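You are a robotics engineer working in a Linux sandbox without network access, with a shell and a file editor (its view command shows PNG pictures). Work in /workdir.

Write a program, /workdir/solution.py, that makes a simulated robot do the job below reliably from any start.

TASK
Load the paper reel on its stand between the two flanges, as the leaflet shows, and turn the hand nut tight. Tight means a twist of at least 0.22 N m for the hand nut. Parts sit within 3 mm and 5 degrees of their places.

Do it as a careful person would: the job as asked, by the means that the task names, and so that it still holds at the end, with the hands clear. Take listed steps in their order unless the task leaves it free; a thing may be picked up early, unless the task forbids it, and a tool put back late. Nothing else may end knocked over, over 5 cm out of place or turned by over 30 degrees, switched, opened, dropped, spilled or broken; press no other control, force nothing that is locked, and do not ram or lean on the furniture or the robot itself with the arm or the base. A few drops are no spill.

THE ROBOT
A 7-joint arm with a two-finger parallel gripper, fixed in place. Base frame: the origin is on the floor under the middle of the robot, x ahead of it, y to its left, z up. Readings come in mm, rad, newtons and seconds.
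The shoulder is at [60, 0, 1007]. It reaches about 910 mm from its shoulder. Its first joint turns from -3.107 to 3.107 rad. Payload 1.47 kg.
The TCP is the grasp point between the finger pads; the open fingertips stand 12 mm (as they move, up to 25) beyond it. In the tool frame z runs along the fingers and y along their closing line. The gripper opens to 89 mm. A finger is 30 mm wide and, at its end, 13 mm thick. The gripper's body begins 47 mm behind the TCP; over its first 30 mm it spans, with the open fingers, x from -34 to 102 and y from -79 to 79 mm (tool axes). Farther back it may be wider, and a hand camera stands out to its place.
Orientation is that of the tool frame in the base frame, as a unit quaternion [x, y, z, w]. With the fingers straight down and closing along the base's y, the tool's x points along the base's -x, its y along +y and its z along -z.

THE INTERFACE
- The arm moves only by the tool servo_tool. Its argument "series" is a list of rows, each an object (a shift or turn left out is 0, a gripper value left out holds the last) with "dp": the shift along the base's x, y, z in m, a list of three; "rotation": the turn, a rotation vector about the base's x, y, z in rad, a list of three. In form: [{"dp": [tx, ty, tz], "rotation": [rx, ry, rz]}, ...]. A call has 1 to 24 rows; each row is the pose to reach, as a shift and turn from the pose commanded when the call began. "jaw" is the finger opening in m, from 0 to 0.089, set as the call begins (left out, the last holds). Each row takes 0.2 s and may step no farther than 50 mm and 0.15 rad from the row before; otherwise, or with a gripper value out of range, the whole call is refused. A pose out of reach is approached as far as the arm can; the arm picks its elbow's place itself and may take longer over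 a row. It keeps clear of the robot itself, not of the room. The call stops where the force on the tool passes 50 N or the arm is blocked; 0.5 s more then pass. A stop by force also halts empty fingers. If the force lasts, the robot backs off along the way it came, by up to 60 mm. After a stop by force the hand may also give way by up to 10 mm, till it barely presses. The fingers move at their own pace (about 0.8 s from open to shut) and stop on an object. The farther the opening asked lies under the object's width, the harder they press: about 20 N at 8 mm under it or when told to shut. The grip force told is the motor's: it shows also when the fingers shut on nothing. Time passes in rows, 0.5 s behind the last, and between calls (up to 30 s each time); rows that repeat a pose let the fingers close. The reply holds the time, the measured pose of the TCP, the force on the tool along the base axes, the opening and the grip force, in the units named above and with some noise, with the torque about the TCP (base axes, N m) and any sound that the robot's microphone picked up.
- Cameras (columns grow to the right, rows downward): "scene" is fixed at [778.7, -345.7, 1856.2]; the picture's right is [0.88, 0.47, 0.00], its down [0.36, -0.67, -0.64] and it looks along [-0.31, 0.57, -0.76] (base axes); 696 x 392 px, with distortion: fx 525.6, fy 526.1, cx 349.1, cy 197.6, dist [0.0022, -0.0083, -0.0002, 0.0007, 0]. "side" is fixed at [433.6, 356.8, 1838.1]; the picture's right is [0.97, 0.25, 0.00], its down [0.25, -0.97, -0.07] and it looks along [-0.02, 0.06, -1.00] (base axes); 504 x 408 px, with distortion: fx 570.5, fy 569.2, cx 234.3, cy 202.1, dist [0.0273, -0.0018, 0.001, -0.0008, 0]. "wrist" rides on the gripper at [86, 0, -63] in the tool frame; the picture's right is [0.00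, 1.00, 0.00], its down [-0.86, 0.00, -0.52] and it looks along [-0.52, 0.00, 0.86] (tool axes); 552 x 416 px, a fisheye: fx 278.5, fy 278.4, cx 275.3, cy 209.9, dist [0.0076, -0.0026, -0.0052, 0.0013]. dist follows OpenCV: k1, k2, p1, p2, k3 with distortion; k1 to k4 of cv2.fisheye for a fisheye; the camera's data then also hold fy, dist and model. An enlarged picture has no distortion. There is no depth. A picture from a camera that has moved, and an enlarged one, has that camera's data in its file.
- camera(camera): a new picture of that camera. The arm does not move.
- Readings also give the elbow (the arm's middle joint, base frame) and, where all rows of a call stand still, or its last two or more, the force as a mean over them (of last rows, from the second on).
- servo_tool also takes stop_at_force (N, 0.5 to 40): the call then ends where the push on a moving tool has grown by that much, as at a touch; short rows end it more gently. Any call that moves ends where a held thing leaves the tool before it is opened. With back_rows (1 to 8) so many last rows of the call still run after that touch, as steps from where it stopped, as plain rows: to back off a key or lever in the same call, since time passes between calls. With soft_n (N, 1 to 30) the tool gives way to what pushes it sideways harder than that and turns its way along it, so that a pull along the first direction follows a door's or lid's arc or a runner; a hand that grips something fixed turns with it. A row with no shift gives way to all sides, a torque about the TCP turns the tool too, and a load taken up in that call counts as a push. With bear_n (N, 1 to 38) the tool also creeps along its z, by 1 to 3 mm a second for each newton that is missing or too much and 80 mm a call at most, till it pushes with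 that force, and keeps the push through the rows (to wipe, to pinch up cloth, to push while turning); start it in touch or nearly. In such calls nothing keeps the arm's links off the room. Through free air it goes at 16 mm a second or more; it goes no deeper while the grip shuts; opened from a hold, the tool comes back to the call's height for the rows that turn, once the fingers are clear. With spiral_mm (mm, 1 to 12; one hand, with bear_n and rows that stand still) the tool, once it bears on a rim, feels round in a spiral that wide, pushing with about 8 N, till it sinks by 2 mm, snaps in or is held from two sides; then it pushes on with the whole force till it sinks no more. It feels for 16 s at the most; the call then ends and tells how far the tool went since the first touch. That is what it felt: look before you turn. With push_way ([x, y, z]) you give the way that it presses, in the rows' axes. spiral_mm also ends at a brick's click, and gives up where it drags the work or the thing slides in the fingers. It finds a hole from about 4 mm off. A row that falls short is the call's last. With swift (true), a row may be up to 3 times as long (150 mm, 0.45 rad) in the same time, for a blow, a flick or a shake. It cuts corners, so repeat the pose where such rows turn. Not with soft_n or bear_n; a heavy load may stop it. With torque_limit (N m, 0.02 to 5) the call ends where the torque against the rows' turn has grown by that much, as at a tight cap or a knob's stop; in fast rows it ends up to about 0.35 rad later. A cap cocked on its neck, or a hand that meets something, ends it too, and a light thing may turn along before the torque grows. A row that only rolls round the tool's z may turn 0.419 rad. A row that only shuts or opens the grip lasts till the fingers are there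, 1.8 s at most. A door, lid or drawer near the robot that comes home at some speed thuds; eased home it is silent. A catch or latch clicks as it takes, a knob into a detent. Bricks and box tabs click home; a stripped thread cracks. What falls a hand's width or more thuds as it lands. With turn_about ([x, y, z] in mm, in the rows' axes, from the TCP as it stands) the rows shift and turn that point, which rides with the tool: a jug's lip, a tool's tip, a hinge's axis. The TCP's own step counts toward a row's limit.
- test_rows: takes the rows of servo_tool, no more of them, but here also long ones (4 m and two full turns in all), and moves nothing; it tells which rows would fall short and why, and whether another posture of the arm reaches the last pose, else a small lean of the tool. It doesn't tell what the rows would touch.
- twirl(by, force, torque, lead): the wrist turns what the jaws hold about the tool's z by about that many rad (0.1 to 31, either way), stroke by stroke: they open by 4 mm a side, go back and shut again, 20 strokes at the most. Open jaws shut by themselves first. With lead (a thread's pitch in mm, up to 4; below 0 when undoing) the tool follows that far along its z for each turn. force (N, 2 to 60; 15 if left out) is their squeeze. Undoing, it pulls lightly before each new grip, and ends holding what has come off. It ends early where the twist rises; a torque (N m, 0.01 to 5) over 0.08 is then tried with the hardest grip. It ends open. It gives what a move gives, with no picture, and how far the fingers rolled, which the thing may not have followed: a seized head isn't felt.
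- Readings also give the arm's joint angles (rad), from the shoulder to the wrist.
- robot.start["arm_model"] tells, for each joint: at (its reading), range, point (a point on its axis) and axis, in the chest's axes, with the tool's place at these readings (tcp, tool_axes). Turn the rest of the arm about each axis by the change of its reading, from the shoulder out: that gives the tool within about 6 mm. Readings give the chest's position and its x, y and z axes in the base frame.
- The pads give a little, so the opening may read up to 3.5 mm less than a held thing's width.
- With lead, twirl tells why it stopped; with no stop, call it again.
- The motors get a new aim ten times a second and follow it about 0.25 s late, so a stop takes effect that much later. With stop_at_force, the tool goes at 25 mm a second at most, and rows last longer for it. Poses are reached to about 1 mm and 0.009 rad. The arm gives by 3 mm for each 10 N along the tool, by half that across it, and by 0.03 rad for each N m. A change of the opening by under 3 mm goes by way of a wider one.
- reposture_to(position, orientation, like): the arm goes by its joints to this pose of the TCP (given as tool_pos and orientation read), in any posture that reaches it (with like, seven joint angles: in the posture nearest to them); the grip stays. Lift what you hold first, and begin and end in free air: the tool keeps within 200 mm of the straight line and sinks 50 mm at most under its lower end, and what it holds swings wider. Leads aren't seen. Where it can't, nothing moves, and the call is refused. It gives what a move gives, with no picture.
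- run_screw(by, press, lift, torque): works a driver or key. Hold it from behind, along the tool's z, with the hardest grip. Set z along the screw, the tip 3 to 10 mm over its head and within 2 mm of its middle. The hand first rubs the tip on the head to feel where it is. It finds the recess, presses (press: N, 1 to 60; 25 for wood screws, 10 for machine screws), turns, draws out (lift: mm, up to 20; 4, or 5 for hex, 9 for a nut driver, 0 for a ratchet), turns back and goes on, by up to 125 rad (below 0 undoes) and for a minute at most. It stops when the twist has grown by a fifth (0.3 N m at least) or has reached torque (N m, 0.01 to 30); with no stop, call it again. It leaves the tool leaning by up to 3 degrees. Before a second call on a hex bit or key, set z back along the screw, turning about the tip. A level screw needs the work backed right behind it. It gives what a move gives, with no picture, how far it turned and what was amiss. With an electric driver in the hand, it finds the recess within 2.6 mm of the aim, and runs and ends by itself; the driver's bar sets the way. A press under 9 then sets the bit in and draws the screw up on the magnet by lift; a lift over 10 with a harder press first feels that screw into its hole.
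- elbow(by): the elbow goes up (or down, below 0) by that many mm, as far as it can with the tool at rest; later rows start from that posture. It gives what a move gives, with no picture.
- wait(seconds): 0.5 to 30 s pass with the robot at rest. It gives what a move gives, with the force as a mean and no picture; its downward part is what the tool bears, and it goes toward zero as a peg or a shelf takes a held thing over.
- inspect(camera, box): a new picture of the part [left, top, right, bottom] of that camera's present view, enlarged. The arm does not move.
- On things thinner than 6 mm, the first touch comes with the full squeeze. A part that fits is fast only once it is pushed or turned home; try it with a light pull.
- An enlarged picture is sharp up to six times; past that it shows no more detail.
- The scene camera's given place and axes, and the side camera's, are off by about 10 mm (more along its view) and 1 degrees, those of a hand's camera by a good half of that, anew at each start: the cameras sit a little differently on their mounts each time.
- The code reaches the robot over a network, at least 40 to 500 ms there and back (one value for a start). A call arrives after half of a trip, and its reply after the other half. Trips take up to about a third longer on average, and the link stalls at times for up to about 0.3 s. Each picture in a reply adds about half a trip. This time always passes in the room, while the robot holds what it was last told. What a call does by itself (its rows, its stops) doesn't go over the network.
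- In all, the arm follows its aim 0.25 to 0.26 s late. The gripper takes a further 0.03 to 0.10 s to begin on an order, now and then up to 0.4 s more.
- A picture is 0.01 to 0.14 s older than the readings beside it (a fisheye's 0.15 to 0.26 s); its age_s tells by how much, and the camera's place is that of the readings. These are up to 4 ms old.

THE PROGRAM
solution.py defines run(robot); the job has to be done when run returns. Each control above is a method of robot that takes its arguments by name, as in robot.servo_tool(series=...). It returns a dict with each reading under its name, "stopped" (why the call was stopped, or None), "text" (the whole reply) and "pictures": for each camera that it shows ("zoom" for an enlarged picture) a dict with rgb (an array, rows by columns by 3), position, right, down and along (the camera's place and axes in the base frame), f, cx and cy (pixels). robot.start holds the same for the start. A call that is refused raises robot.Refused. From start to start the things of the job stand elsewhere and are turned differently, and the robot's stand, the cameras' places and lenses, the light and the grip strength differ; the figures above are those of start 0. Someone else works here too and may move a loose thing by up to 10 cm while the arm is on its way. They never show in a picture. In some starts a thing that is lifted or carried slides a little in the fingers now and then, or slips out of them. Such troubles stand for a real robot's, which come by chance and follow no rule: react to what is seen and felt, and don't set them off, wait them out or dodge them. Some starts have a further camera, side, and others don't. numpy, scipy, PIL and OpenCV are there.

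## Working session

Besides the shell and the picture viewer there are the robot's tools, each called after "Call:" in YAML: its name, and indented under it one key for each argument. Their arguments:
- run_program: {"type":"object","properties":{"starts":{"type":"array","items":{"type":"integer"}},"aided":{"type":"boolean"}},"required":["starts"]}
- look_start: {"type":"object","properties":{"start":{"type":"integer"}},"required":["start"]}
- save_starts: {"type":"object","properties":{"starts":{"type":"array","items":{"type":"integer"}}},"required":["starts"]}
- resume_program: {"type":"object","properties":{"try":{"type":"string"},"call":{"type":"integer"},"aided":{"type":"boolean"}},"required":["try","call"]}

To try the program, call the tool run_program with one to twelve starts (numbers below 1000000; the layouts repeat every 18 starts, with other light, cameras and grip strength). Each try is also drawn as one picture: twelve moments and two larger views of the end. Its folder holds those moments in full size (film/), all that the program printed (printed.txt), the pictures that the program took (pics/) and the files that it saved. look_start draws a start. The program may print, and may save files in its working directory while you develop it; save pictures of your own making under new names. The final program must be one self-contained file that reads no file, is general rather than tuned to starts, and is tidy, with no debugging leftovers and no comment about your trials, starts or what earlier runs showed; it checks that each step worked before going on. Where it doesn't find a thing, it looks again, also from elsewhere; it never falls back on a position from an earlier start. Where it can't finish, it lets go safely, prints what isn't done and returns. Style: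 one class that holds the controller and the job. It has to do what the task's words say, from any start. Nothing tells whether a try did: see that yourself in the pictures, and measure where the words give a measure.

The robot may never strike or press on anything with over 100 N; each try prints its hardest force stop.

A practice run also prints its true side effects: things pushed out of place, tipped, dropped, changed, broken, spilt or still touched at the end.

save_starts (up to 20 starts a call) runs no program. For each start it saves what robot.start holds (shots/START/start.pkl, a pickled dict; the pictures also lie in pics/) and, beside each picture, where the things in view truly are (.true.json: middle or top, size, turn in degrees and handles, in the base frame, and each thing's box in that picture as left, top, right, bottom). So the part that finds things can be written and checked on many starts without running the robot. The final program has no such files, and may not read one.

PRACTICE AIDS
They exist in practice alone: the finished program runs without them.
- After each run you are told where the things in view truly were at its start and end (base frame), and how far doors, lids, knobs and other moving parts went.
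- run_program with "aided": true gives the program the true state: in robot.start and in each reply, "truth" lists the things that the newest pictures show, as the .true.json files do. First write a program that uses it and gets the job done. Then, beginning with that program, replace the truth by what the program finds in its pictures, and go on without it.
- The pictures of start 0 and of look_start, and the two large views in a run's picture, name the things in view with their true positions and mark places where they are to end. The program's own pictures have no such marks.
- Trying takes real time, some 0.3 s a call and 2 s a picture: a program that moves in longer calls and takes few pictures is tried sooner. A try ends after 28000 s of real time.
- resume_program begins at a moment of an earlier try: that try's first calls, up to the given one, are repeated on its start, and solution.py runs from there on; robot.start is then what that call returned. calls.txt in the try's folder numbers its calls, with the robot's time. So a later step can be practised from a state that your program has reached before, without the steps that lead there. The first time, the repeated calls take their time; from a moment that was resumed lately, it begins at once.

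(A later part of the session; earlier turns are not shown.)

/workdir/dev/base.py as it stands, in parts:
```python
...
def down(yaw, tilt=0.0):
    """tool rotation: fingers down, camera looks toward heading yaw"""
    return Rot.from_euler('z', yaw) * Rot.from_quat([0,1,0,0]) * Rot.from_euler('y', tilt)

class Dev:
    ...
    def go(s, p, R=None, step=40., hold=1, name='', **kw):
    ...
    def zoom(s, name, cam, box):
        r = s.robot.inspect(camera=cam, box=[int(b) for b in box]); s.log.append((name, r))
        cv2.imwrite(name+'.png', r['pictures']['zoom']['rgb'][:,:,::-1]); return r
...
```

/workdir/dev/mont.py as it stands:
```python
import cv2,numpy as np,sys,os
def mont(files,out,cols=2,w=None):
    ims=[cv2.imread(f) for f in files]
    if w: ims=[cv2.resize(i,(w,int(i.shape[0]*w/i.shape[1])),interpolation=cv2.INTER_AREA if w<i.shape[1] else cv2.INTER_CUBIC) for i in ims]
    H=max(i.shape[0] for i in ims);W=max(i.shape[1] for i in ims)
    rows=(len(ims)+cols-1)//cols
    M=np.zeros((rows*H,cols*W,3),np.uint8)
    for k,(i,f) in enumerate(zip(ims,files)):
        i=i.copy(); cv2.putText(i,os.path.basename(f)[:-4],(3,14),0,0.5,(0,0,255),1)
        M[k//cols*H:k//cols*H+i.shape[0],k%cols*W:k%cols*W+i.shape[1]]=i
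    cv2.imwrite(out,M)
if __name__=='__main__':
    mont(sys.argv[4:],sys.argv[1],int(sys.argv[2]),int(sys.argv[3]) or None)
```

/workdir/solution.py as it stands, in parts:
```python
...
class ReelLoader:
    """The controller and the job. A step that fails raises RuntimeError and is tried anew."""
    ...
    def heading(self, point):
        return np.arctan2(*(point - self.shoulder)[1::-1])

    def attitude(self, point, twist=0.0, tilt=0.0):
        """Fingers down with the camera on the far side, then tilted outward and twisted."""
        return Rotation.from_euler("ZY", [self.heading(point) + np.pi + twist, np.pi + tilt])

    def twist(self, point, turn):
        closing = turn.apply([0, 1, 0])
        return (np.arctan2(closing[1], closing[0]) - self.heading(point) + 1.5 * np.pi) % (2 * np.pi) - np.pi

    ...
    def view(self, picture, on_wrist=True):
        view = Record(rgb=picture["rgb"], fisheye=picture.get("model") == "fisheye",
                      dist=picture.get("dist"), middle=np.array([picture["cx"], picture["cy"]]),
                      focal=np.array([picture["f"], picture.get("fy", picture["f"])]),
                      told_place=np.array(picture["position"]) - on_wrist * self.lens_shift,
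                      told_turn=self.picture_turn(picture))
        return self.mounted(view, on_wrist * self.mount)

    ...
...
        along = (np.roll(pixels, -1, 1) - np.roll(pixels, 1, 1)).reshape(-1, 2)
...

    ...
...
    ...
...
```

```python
        plane = self.sample(cv2.GaussianBlur(view.rgb, (0, 0), 0.6), pixels)
        red, green, blue = cv2.split(np.log(plane.astype(np.float32) + 8))
        tints = np.dstack([red - green, blue - green, (red + green + blue) / 3])
        bench = seen & (np.abs(2 * green - red - blue - 0.38) < 0.22) & (np.abs(red - blue) < 0.4) & (green > 4)
        if bench.sum() < 500:
            return np.full_like(tints, 9)
        usual = np.median(tints[bench], 0)
        for _ in range(2):
            bench = seen & (np.abs(tints - usual) < [0.05, 0.05, 0.5]).all(-1)
            usual = np.median(tints[bench], 0) if bench.any() else usual
        return np.where(seen[..., None], tints - usual, np.float32(9))

    @staticmethod
    def likeness(tints, *colours):
        return np.max([np.exp(-0.25 * (((tints - middle) / spread) ** 2).sum(-1) ** 2)
                       for middle, spread in np.float32(colours)], 0)

    @staticmethod
    def band(layer, inner, outer):
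        """The mean of a layer over a ring round each cell."""
        half = int(outer / CELL) + 1
        away = CELL * np.hypot(*np.mgrid[-half:half + 1, -half:half + 1])
        kernel = ((away >= inner) & (away <= outer)).astype(np.float32)
        return cv2.filter2D(layer, -1, kernel / kernel.sum(), borderType=cv2.BORDER_CONSTANT)

    def spot(self, view, thing, height):
        """Places where a ring of the thing's size and colour lies on the bench, the best first."""
        tints = self.chart(view, height)
        like = self.likeness(tints, *thing.colours)
        score = self.band(like, *thing.face) - 1.5 * self.band(like, thing.radius + 6, thing.radius + 15)
        ground = self.likeness(tints, GREEN, BLUE)
        score *= np.minimum(1, 3 * self.band(ground, thing.radius + 5, thing.radius + 20))
        places = []
        while len(places) < 3 and score.max() > 0.38:
            place = self.grid[np.unravel_index(score.argmax(), score.shape)]
            places.append(np.r_[place, height])
            score[np.linalg.norm(self.grid - place, axis=-1) < 1.5 * thing.radius] = 0
        return places

    # ------------------------------------------------------------------ measuring things by their edges

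    @staticmethod
    def rings(thing, top, lean=(0, 0)):
        angle = np.linspace(0, 2 * np.pi, 72, endpoint=False)
        points = [np.column_stack([abs(radius) * np.cos(angle), radius * np.sin(angle), np.full(72, -depth)])
                  for radius, depth in thing.edges]
        return top + Rotation.from_rotvec([*lean, 0]).apply(np.vstack(points))

    def outline(self, view, thing, top, lean=(0, 0)):
        """The thing's edges in a picture, and the directions that lead off its upper faces."""
        pixels = self.project(view, self.rings(thing, top, lean)).reshape(len(thing.edges), -1, 2)
        along = (np.roll(pixels, -1, 1) - np.roll(pixels, 1, 1)).reshape(-1, 2)
        return pixels.reshape(-1, 2), along[:, ::-1] * [-1, 1] / np.linalg.norm(along, axis=1, keepdims=True)

    def search(self, view, logs, thing, guess, reach, rise):
        """The place near a guess where most of the thing's edges lie along edges of the picture."""
        scale = view.focal[0] / np.linalg.norm(guess - view.place)
        step = max(reach / 18, 1.5 / scale)
        blur = max(1.0, 0.55 * step * scale)
        down, right = np.gradient(cv2.GaussianBlur(logs, (0, 0), blur), axis=(0, 1))
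        grain = np.dstack([(right ** 2 - down ** 2).sum(-1), 2 * (right * down).sum(-1)])
        grain /= np.linalg.norm(grain, axis=-1, keepdims=True) + (0.05 / blur) ** 2
        steps = np.arange(-reach, reach + step / 2, step)
        shifts = np.stack(np.meshgrid(steps, steps, 0.0), -1).reshape(-1, 3)
        sight = (view.place - guess) / (view.place - guess)[2]
        finds = []
        for lift in np.linspace(-rise, rise, 1 + 2 * int(np.ceil(rise / 3))):
            middle = guess + lift * sight
            across = self.outline(view, thing, middle)[1]
            wanted = np.column_stack([across[:, 0] ** 2 - across[:, 1] ** 2, 2 * across.prod(1)])
            pixels = self.project(view, self.rings(thing, middle) + shifts[:, None])
            score = (self.sample(grain, pixels) * wanted).sum(-1).mean(-1)
            finds.append((score.max(), middle + shifts[score.argmax()]))
        return max(finds, key=lambda find: find[0])[1], blur

    def fit(self, view, thing, guess, reach, rise=0.0, leaning=False):
        """Fits the thing's circular edges within reach (sideways) and rise (in height) of a guess.

        Gives the middle of its top, its lean, and the share of its edges that were found there.
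        """
        logs = np.log(view.rgb.astype(np.float32) + 12)
        top, blur = self.search(view, logs, thing, guess, reach, rise)
        logs = cv2.GaussianBlur(logs, (0, 0), 0.9)
        pose, expected = np.r_[top, 0, 0], np.r_[guess, 0, 0]
        stiffness = np.r_[0, 0, 0.05 if rise else 100, [1 if leaning else 1e4] * 2]
        for window in (2 * blur + 3, blur + 3, 3, 2):
            pixels, across = self.outline(view, thing, pose[:3], pose[3:])
            offsets = np.arange(-window - 0.75, window + 0.8, 0.25)
            profile = self.sample(logs, pixels[:, None] + offsets[:, None] * across[:, None])
            slope = np.linalg.norm(profile[:, 6:] - profile[:, :-6], axis=-1)
            inner = slope[:, 1:-1]
            peaks = (inner >= slope[:, :-2]) & (inner > slope[:, 2:])
            peaks &= inner > np.maximum(0.05, 0.35 * slope.max(1, keepdims=True))
            found, edges = peaks.any(1), pixels + offsets[4:-4][peaks.argmax(1), None] * across

            def gaps(trial):
                return ((self.project(view, self.rings(thing, trial[:3], trial[3:])) - edges) * across).sum(1)

            def misfit(trial):
                gap = gaps(trial) * found * 4 / window
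                return np.r_[np.sign(gap) * np.sqrt(np.log1p(gap ** 2)), (trial - expected) * stiffness]

            pose = least_squares(misfit, pose, x_scale=[1, 1, 1, 0.02, 0.02], max_nfev=12).x
        return Record(top=pose[:3], lean=pose[3:], share=np.mean(found & (np.abs(gaps(pose)) < 1)))

    def measure(self, thing, guess, reach, rise=0.0, leaning=False, share=0.55):
        """Fits the thing in a new enlarged picture; None if it is not there."""
        found = self.fit(self.zoom(guess, thing.radius + reach + 4), thing, guess, reach, rise, leaning)
        print("   measure", getattr(thing, "name", ""), (found.top - guess).round(2), found.lean.round(3), round(found.share, 2))  # DEBUG
        return found if found.share >= share else None

    # ------------------------------------------------------------------ getting to know the bench

    def overhead(self, middle):
        """Yields wrist pictures from above a place, then from other places round it."""
        for outward, left in ((0, 0), (-60, -140), (-60, 140), (110, -100), (110, 100)):
            self.aim(self.beside(np.r_[middle[:2], self.bench], outward, left), 440)
            yield self.look()

    def glances(self):
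        """Yields the room camera's picture, then wrist pictures from all round the robot's front."""
        yield self.look("scene")
        ahead = self.heading(self.place)
        for swing in (0, 0.6, 1.2, 0.6, 0, -0.6, -1.2):
            bearing = np.array([np.cos(ahead + swing), np.sin(ahead + swing), 0])
            self.aim(np.r_[self.shoulder[:2], self.bench] + 520 * bearing, 500)
            yield self.look()

    def find_stand(self):
        """Finds the stand roughly: it is near the flanges, which show best from afar."""
        for view in self.glances():
            flanges = self.spot(view, self.lower, self.bench + 23)[:2]
            if not flanges:
                continue
            middle = np.mean(flanges, 0)
            for close in self.overhead(middle):
                for plate in self.spot(close, STAND, self.bench + PLATE):
                    if np.linalg.norm(plate - middle) < 350:
                        return plate
        raise RuntimeError("the stand was not found")

    def find_rims(self, plate):
        for view in self.overhead(plate):
            rims = [self.measure(RIM, place, 22, 15) for place in self.spot(view, self.lower, self.bench + 23)]
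            rims = [rim.top for rim in rims if rim]
            if len(rims) == 2:
                return rims
        raise RuntimeError("the two flanges were not found")

    def calibrate(self, plate):
        """Works out how the wrist camera sits from views of both flanges; returns the wide views."""
        rims, sights, views = self.find_rims(plate), [], []
        for index, twist, tilt, distance in ((0, 0.9, 0.15, 310), (0, -0.7, 0.8, 300), (0, 0.0, 0.45, 400),
                                             (1, 0.7, 0.8, 300), (1, -0.9, 0.15, 310), (1, 0.0, 0.45, 400)):
            self.aim(rims[index], distance, twist, tilt)
            views.append(self.look())
            for which in (index, 1 - index) if distance > 350 else (index,):
                view = self.zoom(rims[which], 108)
                rim = self.fit(view, RIM, rims[which], 22, 15)
                if rim.share > 0.7:
                    sights.append((which, view, (rim.top - view.place) @ view.axes))
                elif which == index:
                    raise RuntimeError("a flange is no longer where it was seen")

        def misfit(trial):
            return np.ravel([self.mounted(view, trial[:6]).place + view.axes @ ray - trial[6:].reshape(2, 3)[which]
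                             for which, view, ray in sights])

        best = least_squares(misfit, np.r_[self.mount, rims[0], rims[1]], loss="soft_l1", f_scale=0.3,
                             x_scale=np.repeat([1, 0.01, 1, 1], 3))
        low, high = sorted(best.x[6:].reshape(2, 3), key=lambda rim: rim[2])
        print("calib", len(sights), best.x[:3].round(2), np.degrees(best.x[3:6]).round(2), low.round(1), high.round(1), best.fun.std().round(2), np.abs(best.fun).max().round(2))  # DEBUG
        if np.abs(best.fun).max() > 1.5:
            raise RuntimeError("the views of the flanges do not agree")
        if abs(high[2] - low[2] - 6) > 2.5:
            raise RuntimeError("the flanges do not lie one cone up, one cone down")
        self.mount = best.x[:6]
        self.bench = (low[2] + high[2]) / 2 - 23
        return [self.mounted(view, self.mount) for view in views]

    def find_spindle(self, plate):
        """Measures the spindle's tip from straight above."""
        tip = np.r_[plate[:2], self.bench + SPINDLE]
        for reach in (24, 8, 8, 8):
            self.aim(tip, 150)
            found = self.measure(TIP, tip, reach, share=0.75)
            if found and np.linalg.norm(found.top - tip) < 3:
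                return found.top
            tip = found.top if found else tip
        raise RuntimeError("the spindle's tip was not found")

    def map_bench(self, views):
        """Maps the free bench. Unknown things count as rising from their foot as the leaflet does."""
        green = np.any([self.likeness(self.chart(view, self.bench), GREEN) > 0.5 for view in views], 0)
        offset = self.grid - self.spindle[:2]
        away = np.linalg.norm(offset, axis=-1)
        blue = self.likeness(self.chart(views[-1], self.bench + PLATE), BLUE) * ((away > 64) & (away < 86))
        corner = np.angle((blue * np.exp(4j * np.arctan2(offset[..., 1], offset[..., 0]))).sum()) / 4
        sides = [Rotation.from_rotvec((corner + angle) * UP).as_matrix()[:2, :2] for angle in (np.pi / 4, -np.pi / 4)]
        self.plate_axes = min(sides, key=lambda axes: green[(np.abs(np.abs(offset @ axes) - [72, 0]) < 8).all(-1)].mean())
        free = green | (away < 100)
        for part in self.parts:
            free |= np.linalg.norm(self.grid - part.top[:2], axis=-1) < part.radius + 6 + 0.3 * part.height
        behind = np.any([self.on_map(green, self.shoulder[:2] + share * (self.grid - self.shoulder[:2]))
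                         for share in np.arange(0.5, 1, 0.03)], 0)
        inside = CELL * cv2.distanceTransform((~free).astype(np.uint8), cv2.DIST_L2, 5)
        self.clutter = np.where(behind & (inside > 5), np.minimum(1.7 * inside, 275), 0)
        free |= cv2.morphologyEx(free.astype(np.uint8), cv2.MORPH_CLOSE, np.ones((3, 3))) > 0
        self.room = CELL * cv2.distanceTransform(free.astype(np.uint8), cv2.DIST_L2, 5)
        cv2.imwrite("map.png", np.dstack([np.clip(self.clutter, 0, 255), np.clip(self.room * 4, 0, 255), green * 120]).astype(np.uint8)[::-1])  # DEBUG
        print("plate", np.degrees(np.arctan2(*self.plate_axes[::-1, 0])).round(1), self.spindle.round(1), round(self.bench, 1))  # DEBUG

    def survey(self):
        """Finds all parts that are not loaded yet; returns the views that it took."""
        missing, views = [part for part in self.parts if not part.loaded], []
        for view in self.overhead(self.spindle):
            views.append(view)
            missing = [part for part in missing if not self.find(view, part)]
            if not missing:
                return views
        raise RuntimeError("not found on the bench: " + ", ".join(part.name for part in missing))

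    def find(self, view, part):
        """Looks for a part in a wide view. A place that is new is checked in an enlarged picture."""
        top = self.bench + part.height
        places = self.spot(view, part, top - part.edges[0][1])
        if part.top is not None and any(np.linalg.norm((place - part.top)[:2]) < 9 for place in places):
            return True
        for place in places:
            guess = np.r_[place[:2], top]
            if np.linalg.norm((guess - self.spindle)[:2]) < 40:
                continue
            found = self.measure(part, guess, 12)
            if found and (part.radius < 80 or self.is_right_way_up(part, found.top)):
                part.top = found.top
                return True
        return False

    def is_right_way_up(self, flange, top):
        """The two flanges differ in how high their discs lie."""
        disc = top - flange.edges[0][1] * UP
        rim = self.measure(RIM, disc, 8, 9, share=0.5)
        return rim is not None and abs(rim.top[2] - disc[2]) < 3

    def explore(self):
        """Turns the wrist to the middle of its range, then gets to know camera, stand and parts."""
        self.move(self.place, Rotation.from_rotvec(self.reading["joint angles"][6] * UP) * self.turn)
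        self.jaw(89, rows=1)
        self.set_map(self.shoulder, 950)
        plate = self.find_stand()
        self.set_map(plate, 540)
        views = self.calibrate(plate)
        self.aim(plate, 330)
        plate = (self.spot(self.look(), STAND, self.bench + PLATE) or [plate])[0]
        self.spindle = self.find_spindle(plate)
        self.map_bench(views + self.survey()[::-1])

    # ------------------------------------------------------------------ planning a grip

    @staticmethod
    def fingertip(opening):
        """How far the fingertips stand beyond the TCP."""
        return np.sqrt(55 ** 2 - (opening / 2 - 9) ** 2) - 30

    def hand(self, opening):
        """Points on the hand's surface, in the tool frame."""
        half, tip = opening / 2, self.fingertip(opening)
        boxes = (((-15, 15), (half - 3, half + 14), (tip - 45, tip + 2)),   # finger
                 ((-15, 15), (half - 8, half + 32), (-47, tip - 45)),       # its links
                 ((-15, 15), (0, 79), (-77, -47)),                          # knuckle
                 ((-24, 24), (0, 47), (-60, -47)),                          # palm
                 ((-34, 34), (0, 47), (-140, -60)),                         # body
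                 ((-59, -35), (0, 25), (-120, -81)),                        # cable box
                 ((72, 107), (0, 25), (-120, -67)),                         # camera
                 ((34, 72), (0, 12), (-135, -105)),                         # its bracket
                 ((-50, 50), (0, 50), (-290, -140)))                        # wrist
        points = []
        for box in boxes:
            steps = [np.linspace(low, high, int(np.clip((high - low) / 6, 3, 9))) for low, high in box]
            lattice = np.stack(np.meshgrid(*steps), -1).reshape(-1, 3)
            points.append(lattice[(lattice[..., None] == np.array(box)).any((1, 2))])
        points = np.vstack(points)
        return np.vstack([points, points * [1, -1, 1]])

    def wrist(self, place, turn):
        """Where the wrist joint is, about, with the tool in a pose."""
        axis = turn.apply(UP)
        back = np.r_[(self.shoulder - place)[:2], 0]
        back -= axis * (back @ axis)
        return place - 247 * axis + 76 * back / np.linalg.norm(back)

    def cylinders(self, without, loaded):
        """The spindle and the parts as rows of x, y, radius, top; 'loaded' ones are on the spindle."""
        rows = [(*self.spindle[:2], 8, self.spindle[2])]
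        rows += [(*(self.spindle[:2] + side * self.plate_axes[:, 0]), 16, self.bench + 16) for side in (-72, 72)]
        for index, part in enumerate(self.parts):
            if part is not without:
                middle, foot = (self.spindle, part.seat) if index < loaded else (part.top, 0)
                rows += [(*middle[:2], radius, self.bench + foot + height) for radius, height in part.solids]
        return np.array(rows)

    def clearance(self, points, cylinders):
        """How far some points keep from the cylinders, the stand's plate and the clutter."""
        over = points[:, 2] - self.bench
        aside = np.linalg.norm(points[:, None, :2] - cylinders[:, :2], axis=-1) - cylinders[:, 2]
        plate = np.abs((points[:, :2] - self.spindle[:2]) @ self.plate_axes).max(1) - 61
        clutter = self.on_map(self.clutter, points)
        return min(np.maximum(aside, points[:, 2:] - cylinders[:, 3]).min(),
                   np.maximum(plate, over - PLATE).min(),
                   np.where(clutter > 0, (over - clutter) / 2, 99).min())

    def pose_cost(self, place, turn, hand, cylinders):
        """Grows as a pose comes near things or the limits of the arm; infinite if it cannot be taken."""
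        wrist = self.wrist(place, turn)
        high = wrist + (self.spindle[2] + 90 - place[2]) * UP
        spans = np.linalg.norm(np.array([wrist, high]) - self.shoulder, axis=1)
        if spans.max() > 636 or spans.min() < 170:
            return np.inf
        joint = wrist + 70 * self.rings(Record(edges=((1, 0.3), (0.6, 0.85), (0.2, 1))), np.zeros(3))[::3]
        clearance = self.clearance(np.vstack([place + turn.apply(hand), joint]), cylinders)
        if clearance < 3:
            return np.inf
        return max(0, 14 - clearance) / 6 + max(0, spans.max() - 610) / 30 + max(0, 260 - spans.min()) / 60

    def grip_place(self, part, top, grip):
        """The TCP's place for a grip. A tilted hand holds with the lowest corner of its pads."""
        closing = grip.turn.apply([0, 1, 0])
        corner = top + (part.level - part.height) * UP + grip.side * closing
        corner -= 15 * (1 - grip.tilt / 0.8) * np.cross(UP, closing)
        return corner - grip.turn.apply([-15, 0, self.fingertip(part.width)])

    def plan_grip(self, part, top, tilts, loaded, shunned=()):
        """The best way to hold a part whose top is at a place; None if there is none."""
        hand, cylinders = self.hand(part.width + 14), self.cylinders(part, loaded)
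        grips = [Record(tilt=tilt, twist=twist, side=side, cost=0.4 * rank + 0.6 * twist ** 2)
                 for rank, tilt in enumerate(tilts) for twist in np.arange(-1.8, 1.9, 0.2)
                 for side in {part.side, -part.side}
                 if all(abs(twist - other) > 0.3 for other in shunned)]
        best, least = None, np.inf
        for grip in sorted(grips, key=lambda grip: grip.cost):
            if grip.cost >= least:
                break
            grip.turn = self.attitude(top, grip.twist, grip.tilt)
            cost = grip.cost + self.pose_cost(self.grip_place(part, top, grip), grip.turn, hand, cylinders)
            if cost < least:
                best, least = grip, cost
        return best

    def plan_release(self, top, twists):
        """The best pose in which the held part's top is at a place; None if there is none."""
        part = self.held.part
        cylinders = self.cylinders(part, self.count_loaded())
        if np.allclose(top[:2], self.spindle[:2]):
            cylinders = cylinders[1:]
        hand, poses = self.hand(part.width + 12), []
        for twist in twists:
            swing = twist + self.heading(top) - self.heading(self.place) - self.twist(self.place, self.turn)
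            turn = Rotation.from_rotvec(swing * UP) * self.turn
            place = top - turn.apply(self.held.offset)
            poses.append((0.6 * twist ** 2 + self.pose_cost(place, turn, hand, cylinders), place, turn))
        cost, place, turn = min(poses, key=lambda pose: pose[0])
        return (place, turn) if np.isfinite(cost) else None

    def count_loaded(self):
        return sum(part.loaded for part in self.parts)

    def free_places(self, part):
        """Places on the open bench where a part is clear of the stand, the nearest first."""
        places = self.grid[::9, ::9].reshape(-1, 2)
        good = self.on_map(self.room, places) > min(part.radius, 50) + 25
        good &= np.linalg.norm(places - self.spindle[:2], axis=1) > 82 + max(part.radius + 15, 70)
        for other in self.parts:
            if other is not part and not other.loaded:
                good &= np.linalg.norm(places - other.top[:2], axis=1) > part.radius + other.radius + 30
        places = places[good]
        order = np.argsort(np.linalg.norm(places - part.top[:2], axis=1))
        return [np.r_[place, self.bench + part.height] for place in places[order[:120]]]

    def is_handy(self, part, top):
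        """Whether a part at a place is out of the flange's way and can be gripped when its turn comes."""
        if part is self.reel and np.linalg.norm((top - self.spindle)[:2]) < 82 + part.radius + 6:
            return False
        return self.plan_grip(part, top, part.tilts, self.parts.index(part)) is not None

    # ------------------------------------------------------------------ handling the parts

    def held_top(self):
        return self.place + self.turn.apply(self.held.offset)

    def pick(self, part, tilts):
        """Takes a part off the bench."""
        shunned = []
        for _ in range(4):
            grip = self.plan_grip(part, part.top, tilts, self.count_loaded(), shunned)
            if grip is None:
                break
            print("pick", part.name, part.top.round(1), "tilt", grip.tilt, "twist", round(grip.twist, 1), "side", grip.side)  # DEBUG
            lift = max(part.height - part.level + 35, 75 - part.level)
            self.jaw(part.width + 14, rows=1)
            self.travel(self.grip_place(part, part.top, grip) + lift * UP, grip.turn)
            before = part.top
            self.confirm(part, 14)
            if np.linalg.norm(part.top - before) > 4:
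                continue
            if self.take(part, grip):
                return self.draw_clear(part)
            shunned.append(grip.twist)
            self.move(self.place + lift * UP)
            self.confirm(part, 14)
        raise RuntimeError(f"the {part.name} could not be gripped")

    def confirm(self, part, reach):
        found = self.measure(part, part.top, reach, share=0.45)
        if not found:
            raise RuntimeError(f"the {part.name} is no longer where it was seen")
        part.top = found.top

    def take(self, part, grip):
        """Lowers the fingers round a part and shuts them; tells whether they hold it."""
        near = (part.height - part.level + 5) * UP
        if self.feel(self.grip_place(part, part.top, grip) + near, 5):
            return False
        self.confirm(part, 5)
        place = self.grip_place(part, part.top, grip)
        self.settle(place + near, grip.turn)
        if part is self.lower:
            if not self.grip_cone(grip):
                return False
        else:
            if self.feel(place, 5, pace=4) and self.place[2] > place[2] + 3:
                return False
            self.jaw(0, rows=6)
        print("   grip", self.opening, self.reading["gripper_force"], (self.place - place).round(1), self.reading["force"])  # DEBUG
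        width = self.opening
        if abs(width - part.width) < 5.5:
            self.held = Record(part=part, offset=self.turn.inv().apply(part.top - self.place))
            self.move(self.place + 6 * UP, pace=2)
            print("   lifted", self.opening, self.reading["force"])  # DEBUG
            if self.opening > width - (0.7 if part is self.lower else 4):
                return True
            self.held = None
            self.feel(self.place - 6 * UP, 4, pace=2)
        self.jaw(part.width + 14)
        return False

    def grip_cone(self, grip):
        """A cone holds only at its very foot, and best where it feels narrowest."""
        def grip_at(angle):
            trial = Record(tilt=grip.tilt, side=0, turn=Rotation.from_rotvec(angle * UP) * grip.turn)
            place = self.grip_place(self.lower, self.lower.top, trial)
            self.jaw(57, 3 * UP, rows=2)
            self.settle(place + 5 * UP, trial.turn)
            if not self.feel(place - 5 * UP, 2.5, pace=1.5) or self.place[2] > place[2] + 4:
                return np.inf
            self.jaw(0, rows=5)
            print("   cone", round(angle, 2), self.opening, (self.place - place).round(1))  # DEBUG
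            return self.opening

        if self.feel(self.grip_place(self.lower, self.lower.top, grip) + 6 * UP, 4):
            return False
        angles = (-0.17, -0.06, 0.06, 0.17)
        widths = [grip_at(angle) for angle in angles]
        best = int(np.argmin(widths))
        return np.isfinite(widths[best] if best == len(angles) - 1 else grip_at(angles[best]))

    def draw_clear(self, part):
        """Draws a part that lies under the loaded flange out sideways, then lifts it a little."""
        outward = np.r_[(self.held_top() - self.spindle)[:2], 0]
        short = 82 + part.radius + 6 - np.linalg.norm(outward)
        if self.lower.loaded and short > 0:
            if self.feel(self.place + short * outward / np.linalg.norm(outward), 6):
                raise RuntimeError(f"the {part.name} cannot be drawn clear of the stand")
        self.move(self.place + 25 * UP, pace=7)

    def check_hold(self):
        """Measures how the part sits in the fingers; returns its lean."""
        part = self.held.part
        found = self.measure(part, self.held_top(), 10, 9, leaning=part.radius > 50, share=0.4)
        if not found or self.opening < part.width - 12:
            raise RuntimeError(f"the {part.name} does not sit in the fingers as it should")
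        self.held.offset = self.turn.inv().apply(found.top - self.place)
        return np.r_[found.lean, 0]

    def let_go(self, spread=12):
        """Opens the fingers and lifts them away. In the reel's core, the inner one stays in place."""
        part, outward = self.held.part, self.place - self.held_top()
        closing = self.turn.apply([0, 1, 0])
        self.held = None
        if part is self.reel:
            self.jaw(self.opening + 7, 2.5 * np.sign(outward @ closing) * closing, rows=5)
        else:
            self.jaw(self.opening + spread, rows=5)
        print("   released", self.reading["force"])  # DEBUG
        self.move(self.place + 30 * UP, pace=8)

    def set_down(self, handy=True):
        """Puts the held part on the open bench, if so wanted at a place that is handy for later."""
        part = self.held.part
        for top in self.free_places(part):
            pose = self.plan_release(top, np.arange(-1.5, 1.6, 0.5))
            if pose and (not handy or self.is_handy(part, top)):
                print("set down", part.name, top.round(0))  # DEBUG
                self.travel(pose[0] + 70 * UP, pose[1])
                self.feel(pose[0] - 8 * UP, 3.5, pace=4)
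                part.top = top
                return self.let_go()
        raise RuntimeError(f"there is no free place for the {part.name}")

    def make_room(self, part):
        """Shifts parts that would be out of the hand's reach or in the way when their turn comes."""
        for other in self.parts[self.parts.index(part):]:
            if not self.is_handy(other, other.top):
                self.pick(other, (0.35, 0.2, 0.5, 0.0, 0.62, 0.73))
                self.set_down()

    def thread(self, part):
        """Lowers the held part over the spindle as far as it and the hand can go."""
        seat = np.r_[self.spindle[:2], self.bench + part.seat + part.height]
        pose = self.plan_release(seat + (14 if part is self.bush else 0) * UP, np.arange(-1.2, 1.3, 0.3))
        if pose is None:
            raise RuntimeError(f"the hand has no room to put the {part.name} on")
        over = self.spindle + (part.height + 14) * UP
        self.travel(pose[0] + (over - pose[0] - pose[1].apply(self.held.offset)), pose[1])
        for _ in range(3):
            lean = self.check_hold()
            turn = Rotation.from_rotvec(-lean if np.linalg.norm(lean) > 0.01 else 0 * UP) * self.turn
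            aside = self.aside(part)
            self.settle(over + aside - turn.apply(self.held.offset), turn, pace=10)
            corner = self.turn.apply([-15, 0, self.fingertip(self.opening)])[2]
            goal = self.place + (seat[2] - 3 - self.held_top()[2]) * UP
            goal[2] = max(goal[2], self.spindle[2] - 126 - corner)
            touched = self.feel(goal, 5)
            short = self.held_top()[2] - seat[2]
            print("   thread", part.name, "touched", touched, "short", round(short, 1), self.reading["force"], self.opening, (self.held_top() - seat).round(1))  # DEBUG
            if not touched or short < {"reel": 28, "hand nut": 12.5}.get(part.name, 4):
                return
            self.move(np.r_[self.place[:2], self.place[2] + over[2] - self.held_top()[2]], pace=10)
        raise RuntimeError(f"the {part.name} does not go down the spindle")

    def aside(self, part):
        """The reel goes on a little off centre, which leaves room for the finger in its core."""
        closing = self.turn.apply([0, 1, 0]) * [1, 1, 0]
        return 3.5 * np.sign((self.place - self.held_top()) @ closing) * closing * (part is self.reel)

    def is_seated(self, part):
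        """Looks from the side, where a wrong height shows."""
        seat = np.r_[self.spindle[:2], self.bench + part.seat + part.height]
        for left in (1, -1):
            turn = self.attitude(seat, 0, 0.54)
            camera = np.r_[self.beside(seat, -15, 110 * left)[:2], max(self.spindle[2] + 150, seat[2] + 200)]
            self.jaw(89, rows=1)
            self.travel(camera - turn.apply(CAMERA), turn)
            found = self.measure(part, seat, 3, 3, share=0.45)
            if found and np.linalg.norm(found.top - seat) < 3:
                return True
        return False

    def tighten(self):
        """Grips the nut on the spindle from straight above and runs it down until it is tight."""
        turn = self.attitude(self.spindle)
        start = self.held_top()[2] - self.nut.height
        self.let_go(spread=16)
        place = np.r_[self.spindle[:2], start + 8 + self.fingertip(self.nut.width)]
        self.jaw(62, rows=1)
        self.move(place + 35 * UP, turn)
        self.settle(place + 22 * UP, turn)
        if self.feel(place, 4):
            raise RuntimeError("the fingers do not get round the hand nut")
        self.settle(place)
        for _ in range(8):
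            self.reading = self.robot.twirl(by=31, force=15, torque=TIGHT, lead=1.75)
            print("   twirl", self.reading["tool_pos"], self.reading["text"][:400])  # DEBUG
            if "torque asked" in self.reading["text"]:
                self.jaw(62, rows=2)
                return self.move(self.place + 45 * UP, pace=10)
        raise RuntimeError("the hand nut does not get tight")

    # ------------------------------------------------------------------ the job

    def load(self, part):
        self.survey()
        self.make_room(part)
        self.pick(part, part.tilts)
        self.thread(part)
        if part is self.nut:
            self.tighten()
        else:
            self.let_go()
        if not self.is_seated(part):
            raise RuntimeError(f"the {part.name} is not on its seat")
        part.loaded = True

    def recover(self):
        """Puts down what the hand holds and lifts it clear."""
        if self.held:
            self.set_down(handy=False)
        self.move(np.r_[self.place[:2], max(self.place[2], self.bench + SPINDLE + 50)], pace=12)
        self.jaw(89)

    def attempt(self, step, *arguments):
        """Does a step, trying again after a mishap; tells whether it got done."""
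        for _ in range(1):
            try:
                step(*arguments)
                return True
            except (RuntimeError, self.robot.Refused) as mishap:
                print(f"Mishap: {mishap}.")
                print(self.reading["text"])  # DEBUG
            try:
                self.recover()
            except (RuntimeError, self.robot.Refused) as mishap:
                print(f"Mishap while clearing the hand: {mishap}.")
        return False

    def run(self):
        if self.attempt(self.explore):
            for part in self.parts:
                print("---", part.name, self.reading["t"], self.reading["joint angles"])  # DEBUG
                if not self.attempt(self.load, part):
                    break
        undone = [part.name for part in self.parts if not part.loaded]
        print("Not done: " + ", ".join(undone) + "." if undone else "The reel is loaded and the hand nut is tight.")


def run(robot):
    ReelLoader(robot).run()
```

```text
Existing file was successfully overwritten at /workdir/solution.py
```

```bash
cd /workdir; python3 - <<'E'
import pickle,types,numpy as np,sys
sys.path.insert(0,'dev')
import solution as S
from base import down
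r=types.SimpleNamespace(start=pickle.load(open('shots/0/start.pkl','rb')))
L=S.ReelLoader(r); print(L.shoulder,L.lens_shift)
p=np.array([420,420,800.])
for tw,ti in ((0,0),(.5,.7),(-1.8,.3)):
    a=L.attitude(p,tw,ti); b=down(L.heading(p)+np.pi+tw,ti); print((a*b.inv()).magnitude(),L.twist(p,a), np.cross(S.UP,a.apply([0,1,0])), a.apply([1,0,0]))
v=L.view(r.start['pictures']['wrist'])
px,ac=L.outline(v,L.bush,np.array([243,387,754.])); c=px.mean(0); print(((px-c)*ac).sum(1)[[0,20,72,100]])
print(len(L.hand(52)))
E
```

```text
[ 6.010e+01 -1.000e-01  1.007e+03] [-0.5 -0.9  0.8]
1.2246467991473532e-16 0.0 [ 0.65059782  0.75942246 -0.        ] [ 6.50597820e-01  7.59422462e-01 -1.22464680e-16]
1.5700924586837752e-16 0.5 [ 0.20686678  0.97836912 -0.        ] [0.15822044 0.74829798 0.64421769]
3.1225022567582523e-16 -1.7999999999999998 [ 0.59174458 -0.80612552  0.        ] [ 0.56531519 -0.77012112  0.29552021]
[10.5396718  11.57951974 -5.76462861 -5.82067096]
2888
```

Call:
run_program:
  starts: [14]

```text
start 14: the program ran to its end; ended at 82 s after 66 calls; force stops 0; side effects: none; picture: runs/014_start14/film.png
truly, at the start (base frame, mm): bronze bush middle [314.0, 304.0, 747.0], turned 29.0 degrees; hardboard flange middle [268.0, 469.0, 761.0], turned 138.0 degrees; paper reel middle [382.0, 600.0, 770.0], turned 39.0 degrees; hardboard flange middle [481.0, 242.0, 761.0], turned -56.0 degrees; brake collar middle [605.0, 358.0, 748.0], turned 104.0 degrees; hand nut middle [623.0, 458.0, 752.0], turned 138.0 degrees
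truly, at the end (base frame, mm): bronze bush middle [323.0, 313.0, 747.0], turned 48.0 degrees; hardboard flange middle [268.0, 469.0, 761.0], turned 138.0 degrees; paper reel middle [382.0, 600.0, 770.0], turned 39.0 degrees; hardboard flange middle [481.0, 242.0, 761.0], turned -56.0 degrees; brake collar middle [605.0, 358.0, 748.0], turned 104.0 degrees; hand nut middle [623.0, 458.0, 752.0], turned 138.0 degrees
   measure  [-0.66 -3.6   6.78] [0. 0.] 0.86
   measure  [ 1.17 -0.26  9.74] [0. 0.] 0.82
calib 7 [-6.26  0.61  9.26] [ 0.05  0.62 -0.23] [268.2 468.5 758.8] [480.9 242.4 764.8] 0.33 0.79
   measure  [-1.29  3.   -0.  ] [0. 0.] 1.0
   measure  [ 0.25  0.26 -0.  ] [0. 0.] 0.94
   measure bush [ 1.39 -0.2  -0.  ] [ 0. -0.] 0.89
   measure lower flange [-2.58 -3.21 -0.  ] [-0. -0.] 0.88
   measure  [-0.33 -0.01 -1.32] [-0. -0.] 0.88
   measure reel [ 0.89  4.33 -0.  ] [-0. -0.] 0.97
   measure upper flange [-5.6  -0.18  0.  ] [0. 0.] 0.44
   measure upper flange [ 3.17 -5.11  0.  ] [-0. -0.] 0.91
   measure  [-0.03  0.21  0.34] [-0. -0.] 0.79
   measure brake collar [ 0.71 -3.45 -0.  ] [-0. -0.] 0.85
   measure hand nut [ 1.4  -2.76 -0.  ] [0. 0.] 0.56
plate -44.9 [420.1 421.3 895.3] 738.8
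--- bush 47.3 [1.098, -0.271, -0.215, 2.199, -0.106, 0.67, 0.084]
pick bush [314.5 303.8 752.8] tilt 0.73 twist -0.8 side 0
   measure bush [-0.09  0.12 -0.01] [ 0. -0.] 0.81
   measure bush [ 0.29  0.15 -0.01] [ 0. -0.] 0.79
   grip 37.6 26.6 [-0.3  0.9 -0.4] [-0.1, 0.6, -0.6]
   lifted 37.6 [0.4, -0.9, -0.8]
Mishap: the bush slipped out of the fingers.
t: 79.0
tool_pos: [356.5, 353.4, 942.8]
orientation: [0.913, 0.198, 0.349, -0.075]
force: [0.1, -0.7, -1.1]
ft_torque: [0.02, -0.02, 0.05]
gripper_width: 0.0
gripper_force: 20.3
joint angles: [0.459, -0.291, 0.414, 2.618, -0.995, 0.23, 1.386]
elbow: [18.6, 1.1, 1300.1]
joints allow a turn about the tool's z of: [2.793, -4.538]
chest position: [0.1, -0.2, 1007.0]
chest axes: [[1.0, -0.0001, 0.0001], [0.0001, 1.0, 0.0002], [-0.0001, -0.0002, 1.0]]
heard: thud
stopped in row 8: the held thing left the tool; the commanded pose is now the measured one
Not done: bush, lower flange, reel, upper flange, brake collar, hand nut.
```

```bash
cd /workdir; tail -22 runs/014_start14/calls.txt; ls runs/014_start14/film runs/014_start14/pics | tail -32 | tr '\n' ' '; python3 dev/mont.py /tmp/m1.png 4 480 $(ls runs/014_start14/pics/*.png | tail -2) runs/014_start14/map.png $(ls runs/014_start14/film/*.png | tail -5)
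```

```text
45 50.4 s inspect
46 51.0 s inspect
47 51.4 s inspect
48 53.9 s servo_tool
49 54.0 s camera
50 56.5 s servo_tool
51 59.3 s servo_tool
52 60.9 s servo_tool
53 60.9 s inspect
54 64.2 s servo_tool
55 64.3 s inspect
56 65.6 s servo_tool
57 66.5 s servo_tool
58 67.5 s servo_tool
59 69.1 s servo_tool
60 71.2 s servo_tool
61 72.8 s servo_tool
62 74.4 s servo_tool
63 76.8 s servo_tool
64 79.0 s servo_tool
65 79.9 s servo_tool
66 82.1 s servo_tool
038_wrist.json 038_wrist.png 040_zoom.json 040_zoom.png 042_zoom.json 042_zoom.png 044_wrist.json 044_wrist.png 045_zoom.json 045_zoom.png 047_zoom.json 047_zoom.png 048_zoom.json 048_zoom.png 049_zoom.json 049_zoom.png 050_zoom.json 050_zoom.png 051_zoom.json 051_zoom.png 052_zoom.json 052_zoom.png 053_zoom.json 053_zoom.png 054_zoom.json 054_zoom.png 057_wrist.json 057_wrist.png 062_zoom.json 062_zoom.png 064_zoom.json 064_zoom.png 
```

View /tmp/m1.png

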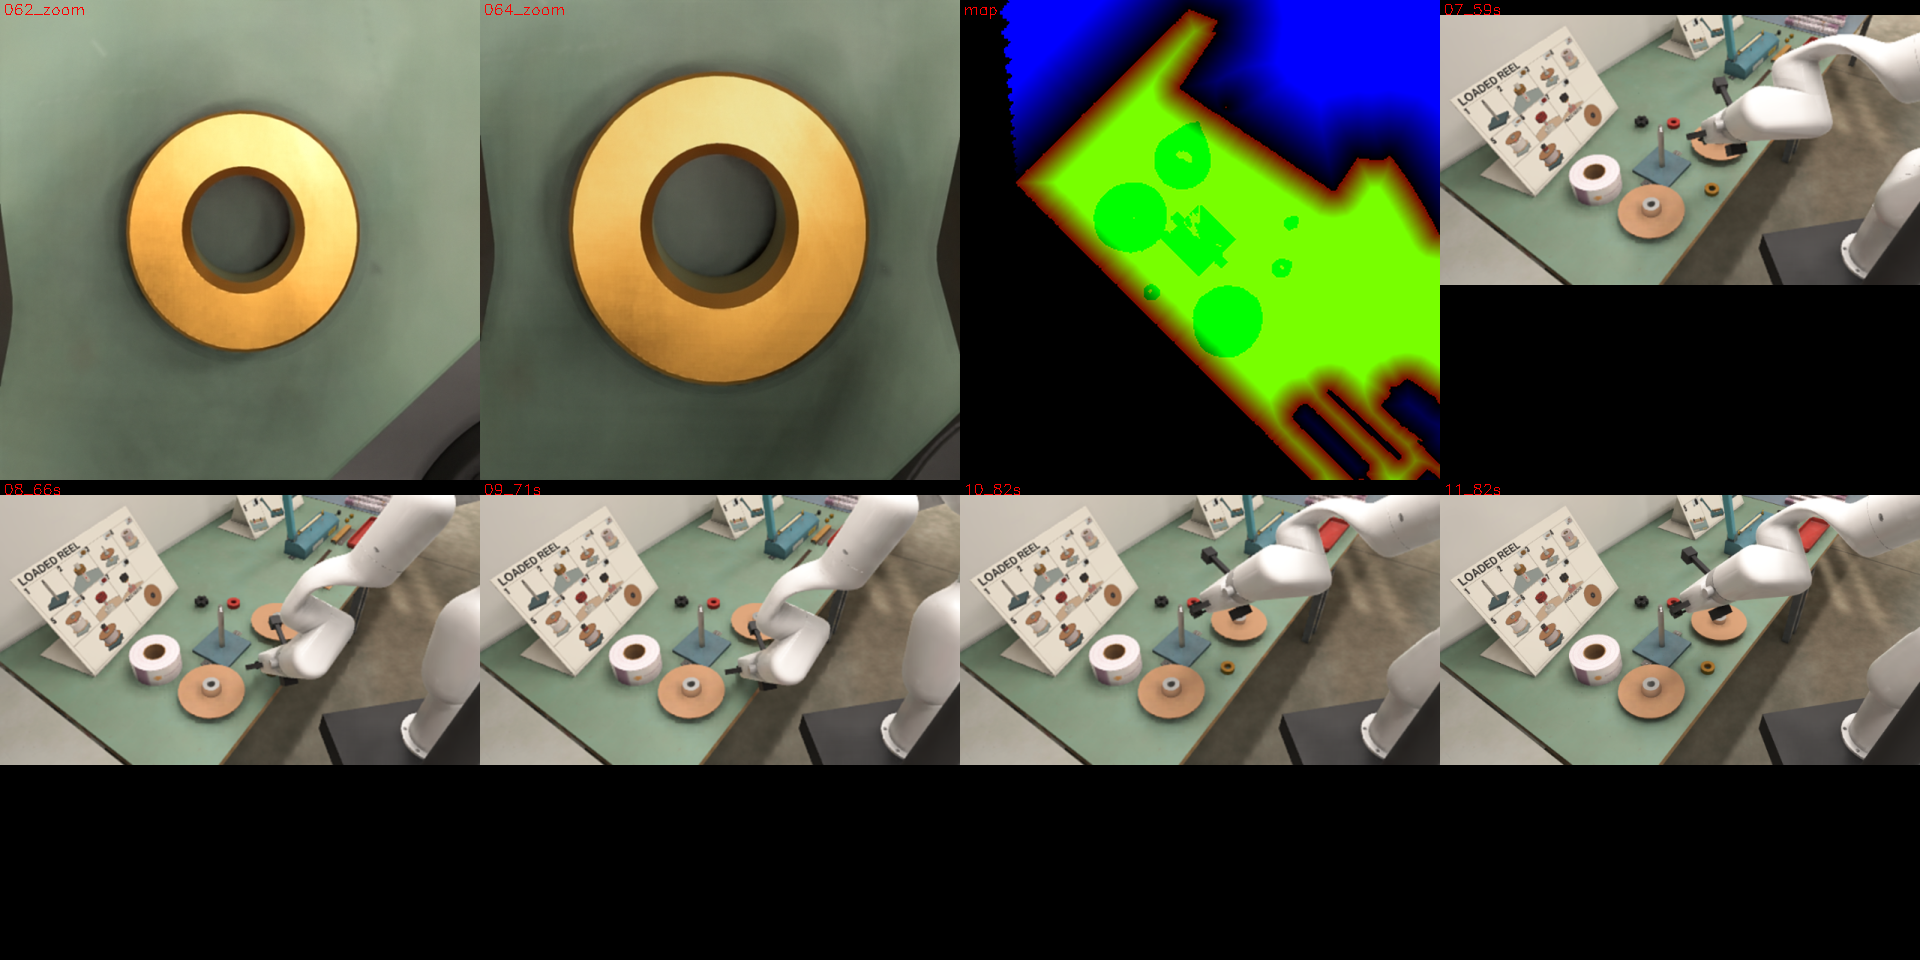

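```bash
cd /workdir; cp solution.py dev/sol.py; cat > solution.py <<'E'
import sys; sys.path.insert(0,'/workdir/dev')
from base import *
def run(robot):
    d=Dev(robot); box=[170,190,380,400]
    d.zoom('a0','wrist',box)
    d.go(d.p+[0,0,25],step=7,name='up25'); d.zoom('a1','wrist',box)
    robot.wait(seconds=5); d.zoom('a2','wrist',box)
    for k in range(3):
        d.go(d.p+[0,0,50],step=20,name='up'); d.zoom(f'a{3+k}','wrist',box)
    for k in range(4):
        d.go(d.p+[20,20,0],Rot.from_euler('z',.2)*d.R,step=10,name='side'); d.zoom(f'a{6+k}','wrist',box)
E
```

```text
(no output)
```

Call:
resume_program:
  try: "014_start14"
  call: 61

```text
start 14: the program ran to its end; ended at 91 s after 19 calls; force stops 0; side effects: reel bush is still touched; picture: runs/015_start14/film.png
truly, at the start (base frame, mm): bronze bush middle [314.0, 304.0, 747.0], turned 29.0 degrees; hardboard flange middle [268.0, 469.0, 761.0], turned 138.0 degrees; paper reel middle [382.0, 600.0, 770.0], turned 39.0 degrees; hardboard flange middle [481.0, 242.0, 761.0], turned -56.0 degrees; brake collar middle [605.0, 358.0, 748.0], turned 104.0 degrees; hand nut middle [623.0, 458.0, 752.0], turned 138.0 degrees
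truly, at the end (base frame, mm): bronze bush middle [391.0, 387.0, 927.0], turned 83.0 degrees; hardboard flange middle [268.0, 469.0, 761.0], turned 138.0 degrees; paper reel middle [382.0, 600.0, 770.0], turned 39.0 degrees; hardboard flange middle [481.0, 242.0, 761.0], turned -56.0 degrees; brake collar middle [605.0, 358.0, 748.0], turned 104.0 degrees; hand nut middle [623.0, 458.0, 752.0], turned 138.0 degrees; leaflet middle [601.0, 723.0, 873.0], turned -34.0 degrees
up25 t 74.1 pos [308.3, 303.7, 800.5] err [ 0.  -0.5  0.5] [ 0.0007  0.     -0.0019] F [0.3, 0.8, -0.8] T [-0.01, 0.01, 0.01] w 37.7 26.7 None []
up t 81.3 pos [307.9, 303.7, 850.8] err [-0.4  0.   0.3] [-0.0007 -0.      0.0019] F [-0.5, 0.2, -0.6] T [-0.02, -0.02, 0.0] w 37.7 27.3 None []
up t 82.8 pos [307.8, 304.1, 900.2] err [-0.1  0.4 -0.6] [ 0.0007  0.     -0.0019] F [1.2, 0.4, -0.5] T [-0.03, -0.02, 0.0] w 37.7 26.7 None []
up t 84.3 pos [308.6, 304.1, 950.1] err [ 0.8  0.  -0.1] [-0.0007 -0.      0.0019] F [-0.2, -1.0, -0.2] T [0.02, 0.02, 0.0] w 36.7 24.6 None []
side t 85.8 pos [328.4, 324.1, 951.0] err [-0.2  0.   0.9] [ 0.0005  0.0002 -0.0042] F [0.0, 0.1, -0.9] T [-0.02, 0.03, 0.0] w 36.7 24.2 None []
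side t 87.4 pos [348.4, 344.1, 950.8] err [ 0.   0.  -0.2] [-0.0011  0.0009  0.0021] F [-0.1, 0.5, -0.8] T [0.02, -0.01, -0.02] w 36.7 24.4 None []
side t 88.9 pos [367.9, 364.1, 950.3] err [-0.5  0.  -0.5] [ 0.0038 -0.0002 -0.0046] F [0.1, 0.3, -1.2] T [-0.01, 0.01, 0.01] w 36.7 24.3 None []
side t 90.4 pos [388.2, 384.0, 950.1] err [ 0.3 -0.1 -0.2] [0.0019 0.0006 0.0071] F [0.7, 0.0, -0.6] T [0.0, 0.01, 0.01] w 36.7 24.0 None []
```

```bash
cd /workdir; python3 dev/mont.py /tmp/m1.png 5 380 runs/015_start14/a?.png
```

```text
(no output)
```

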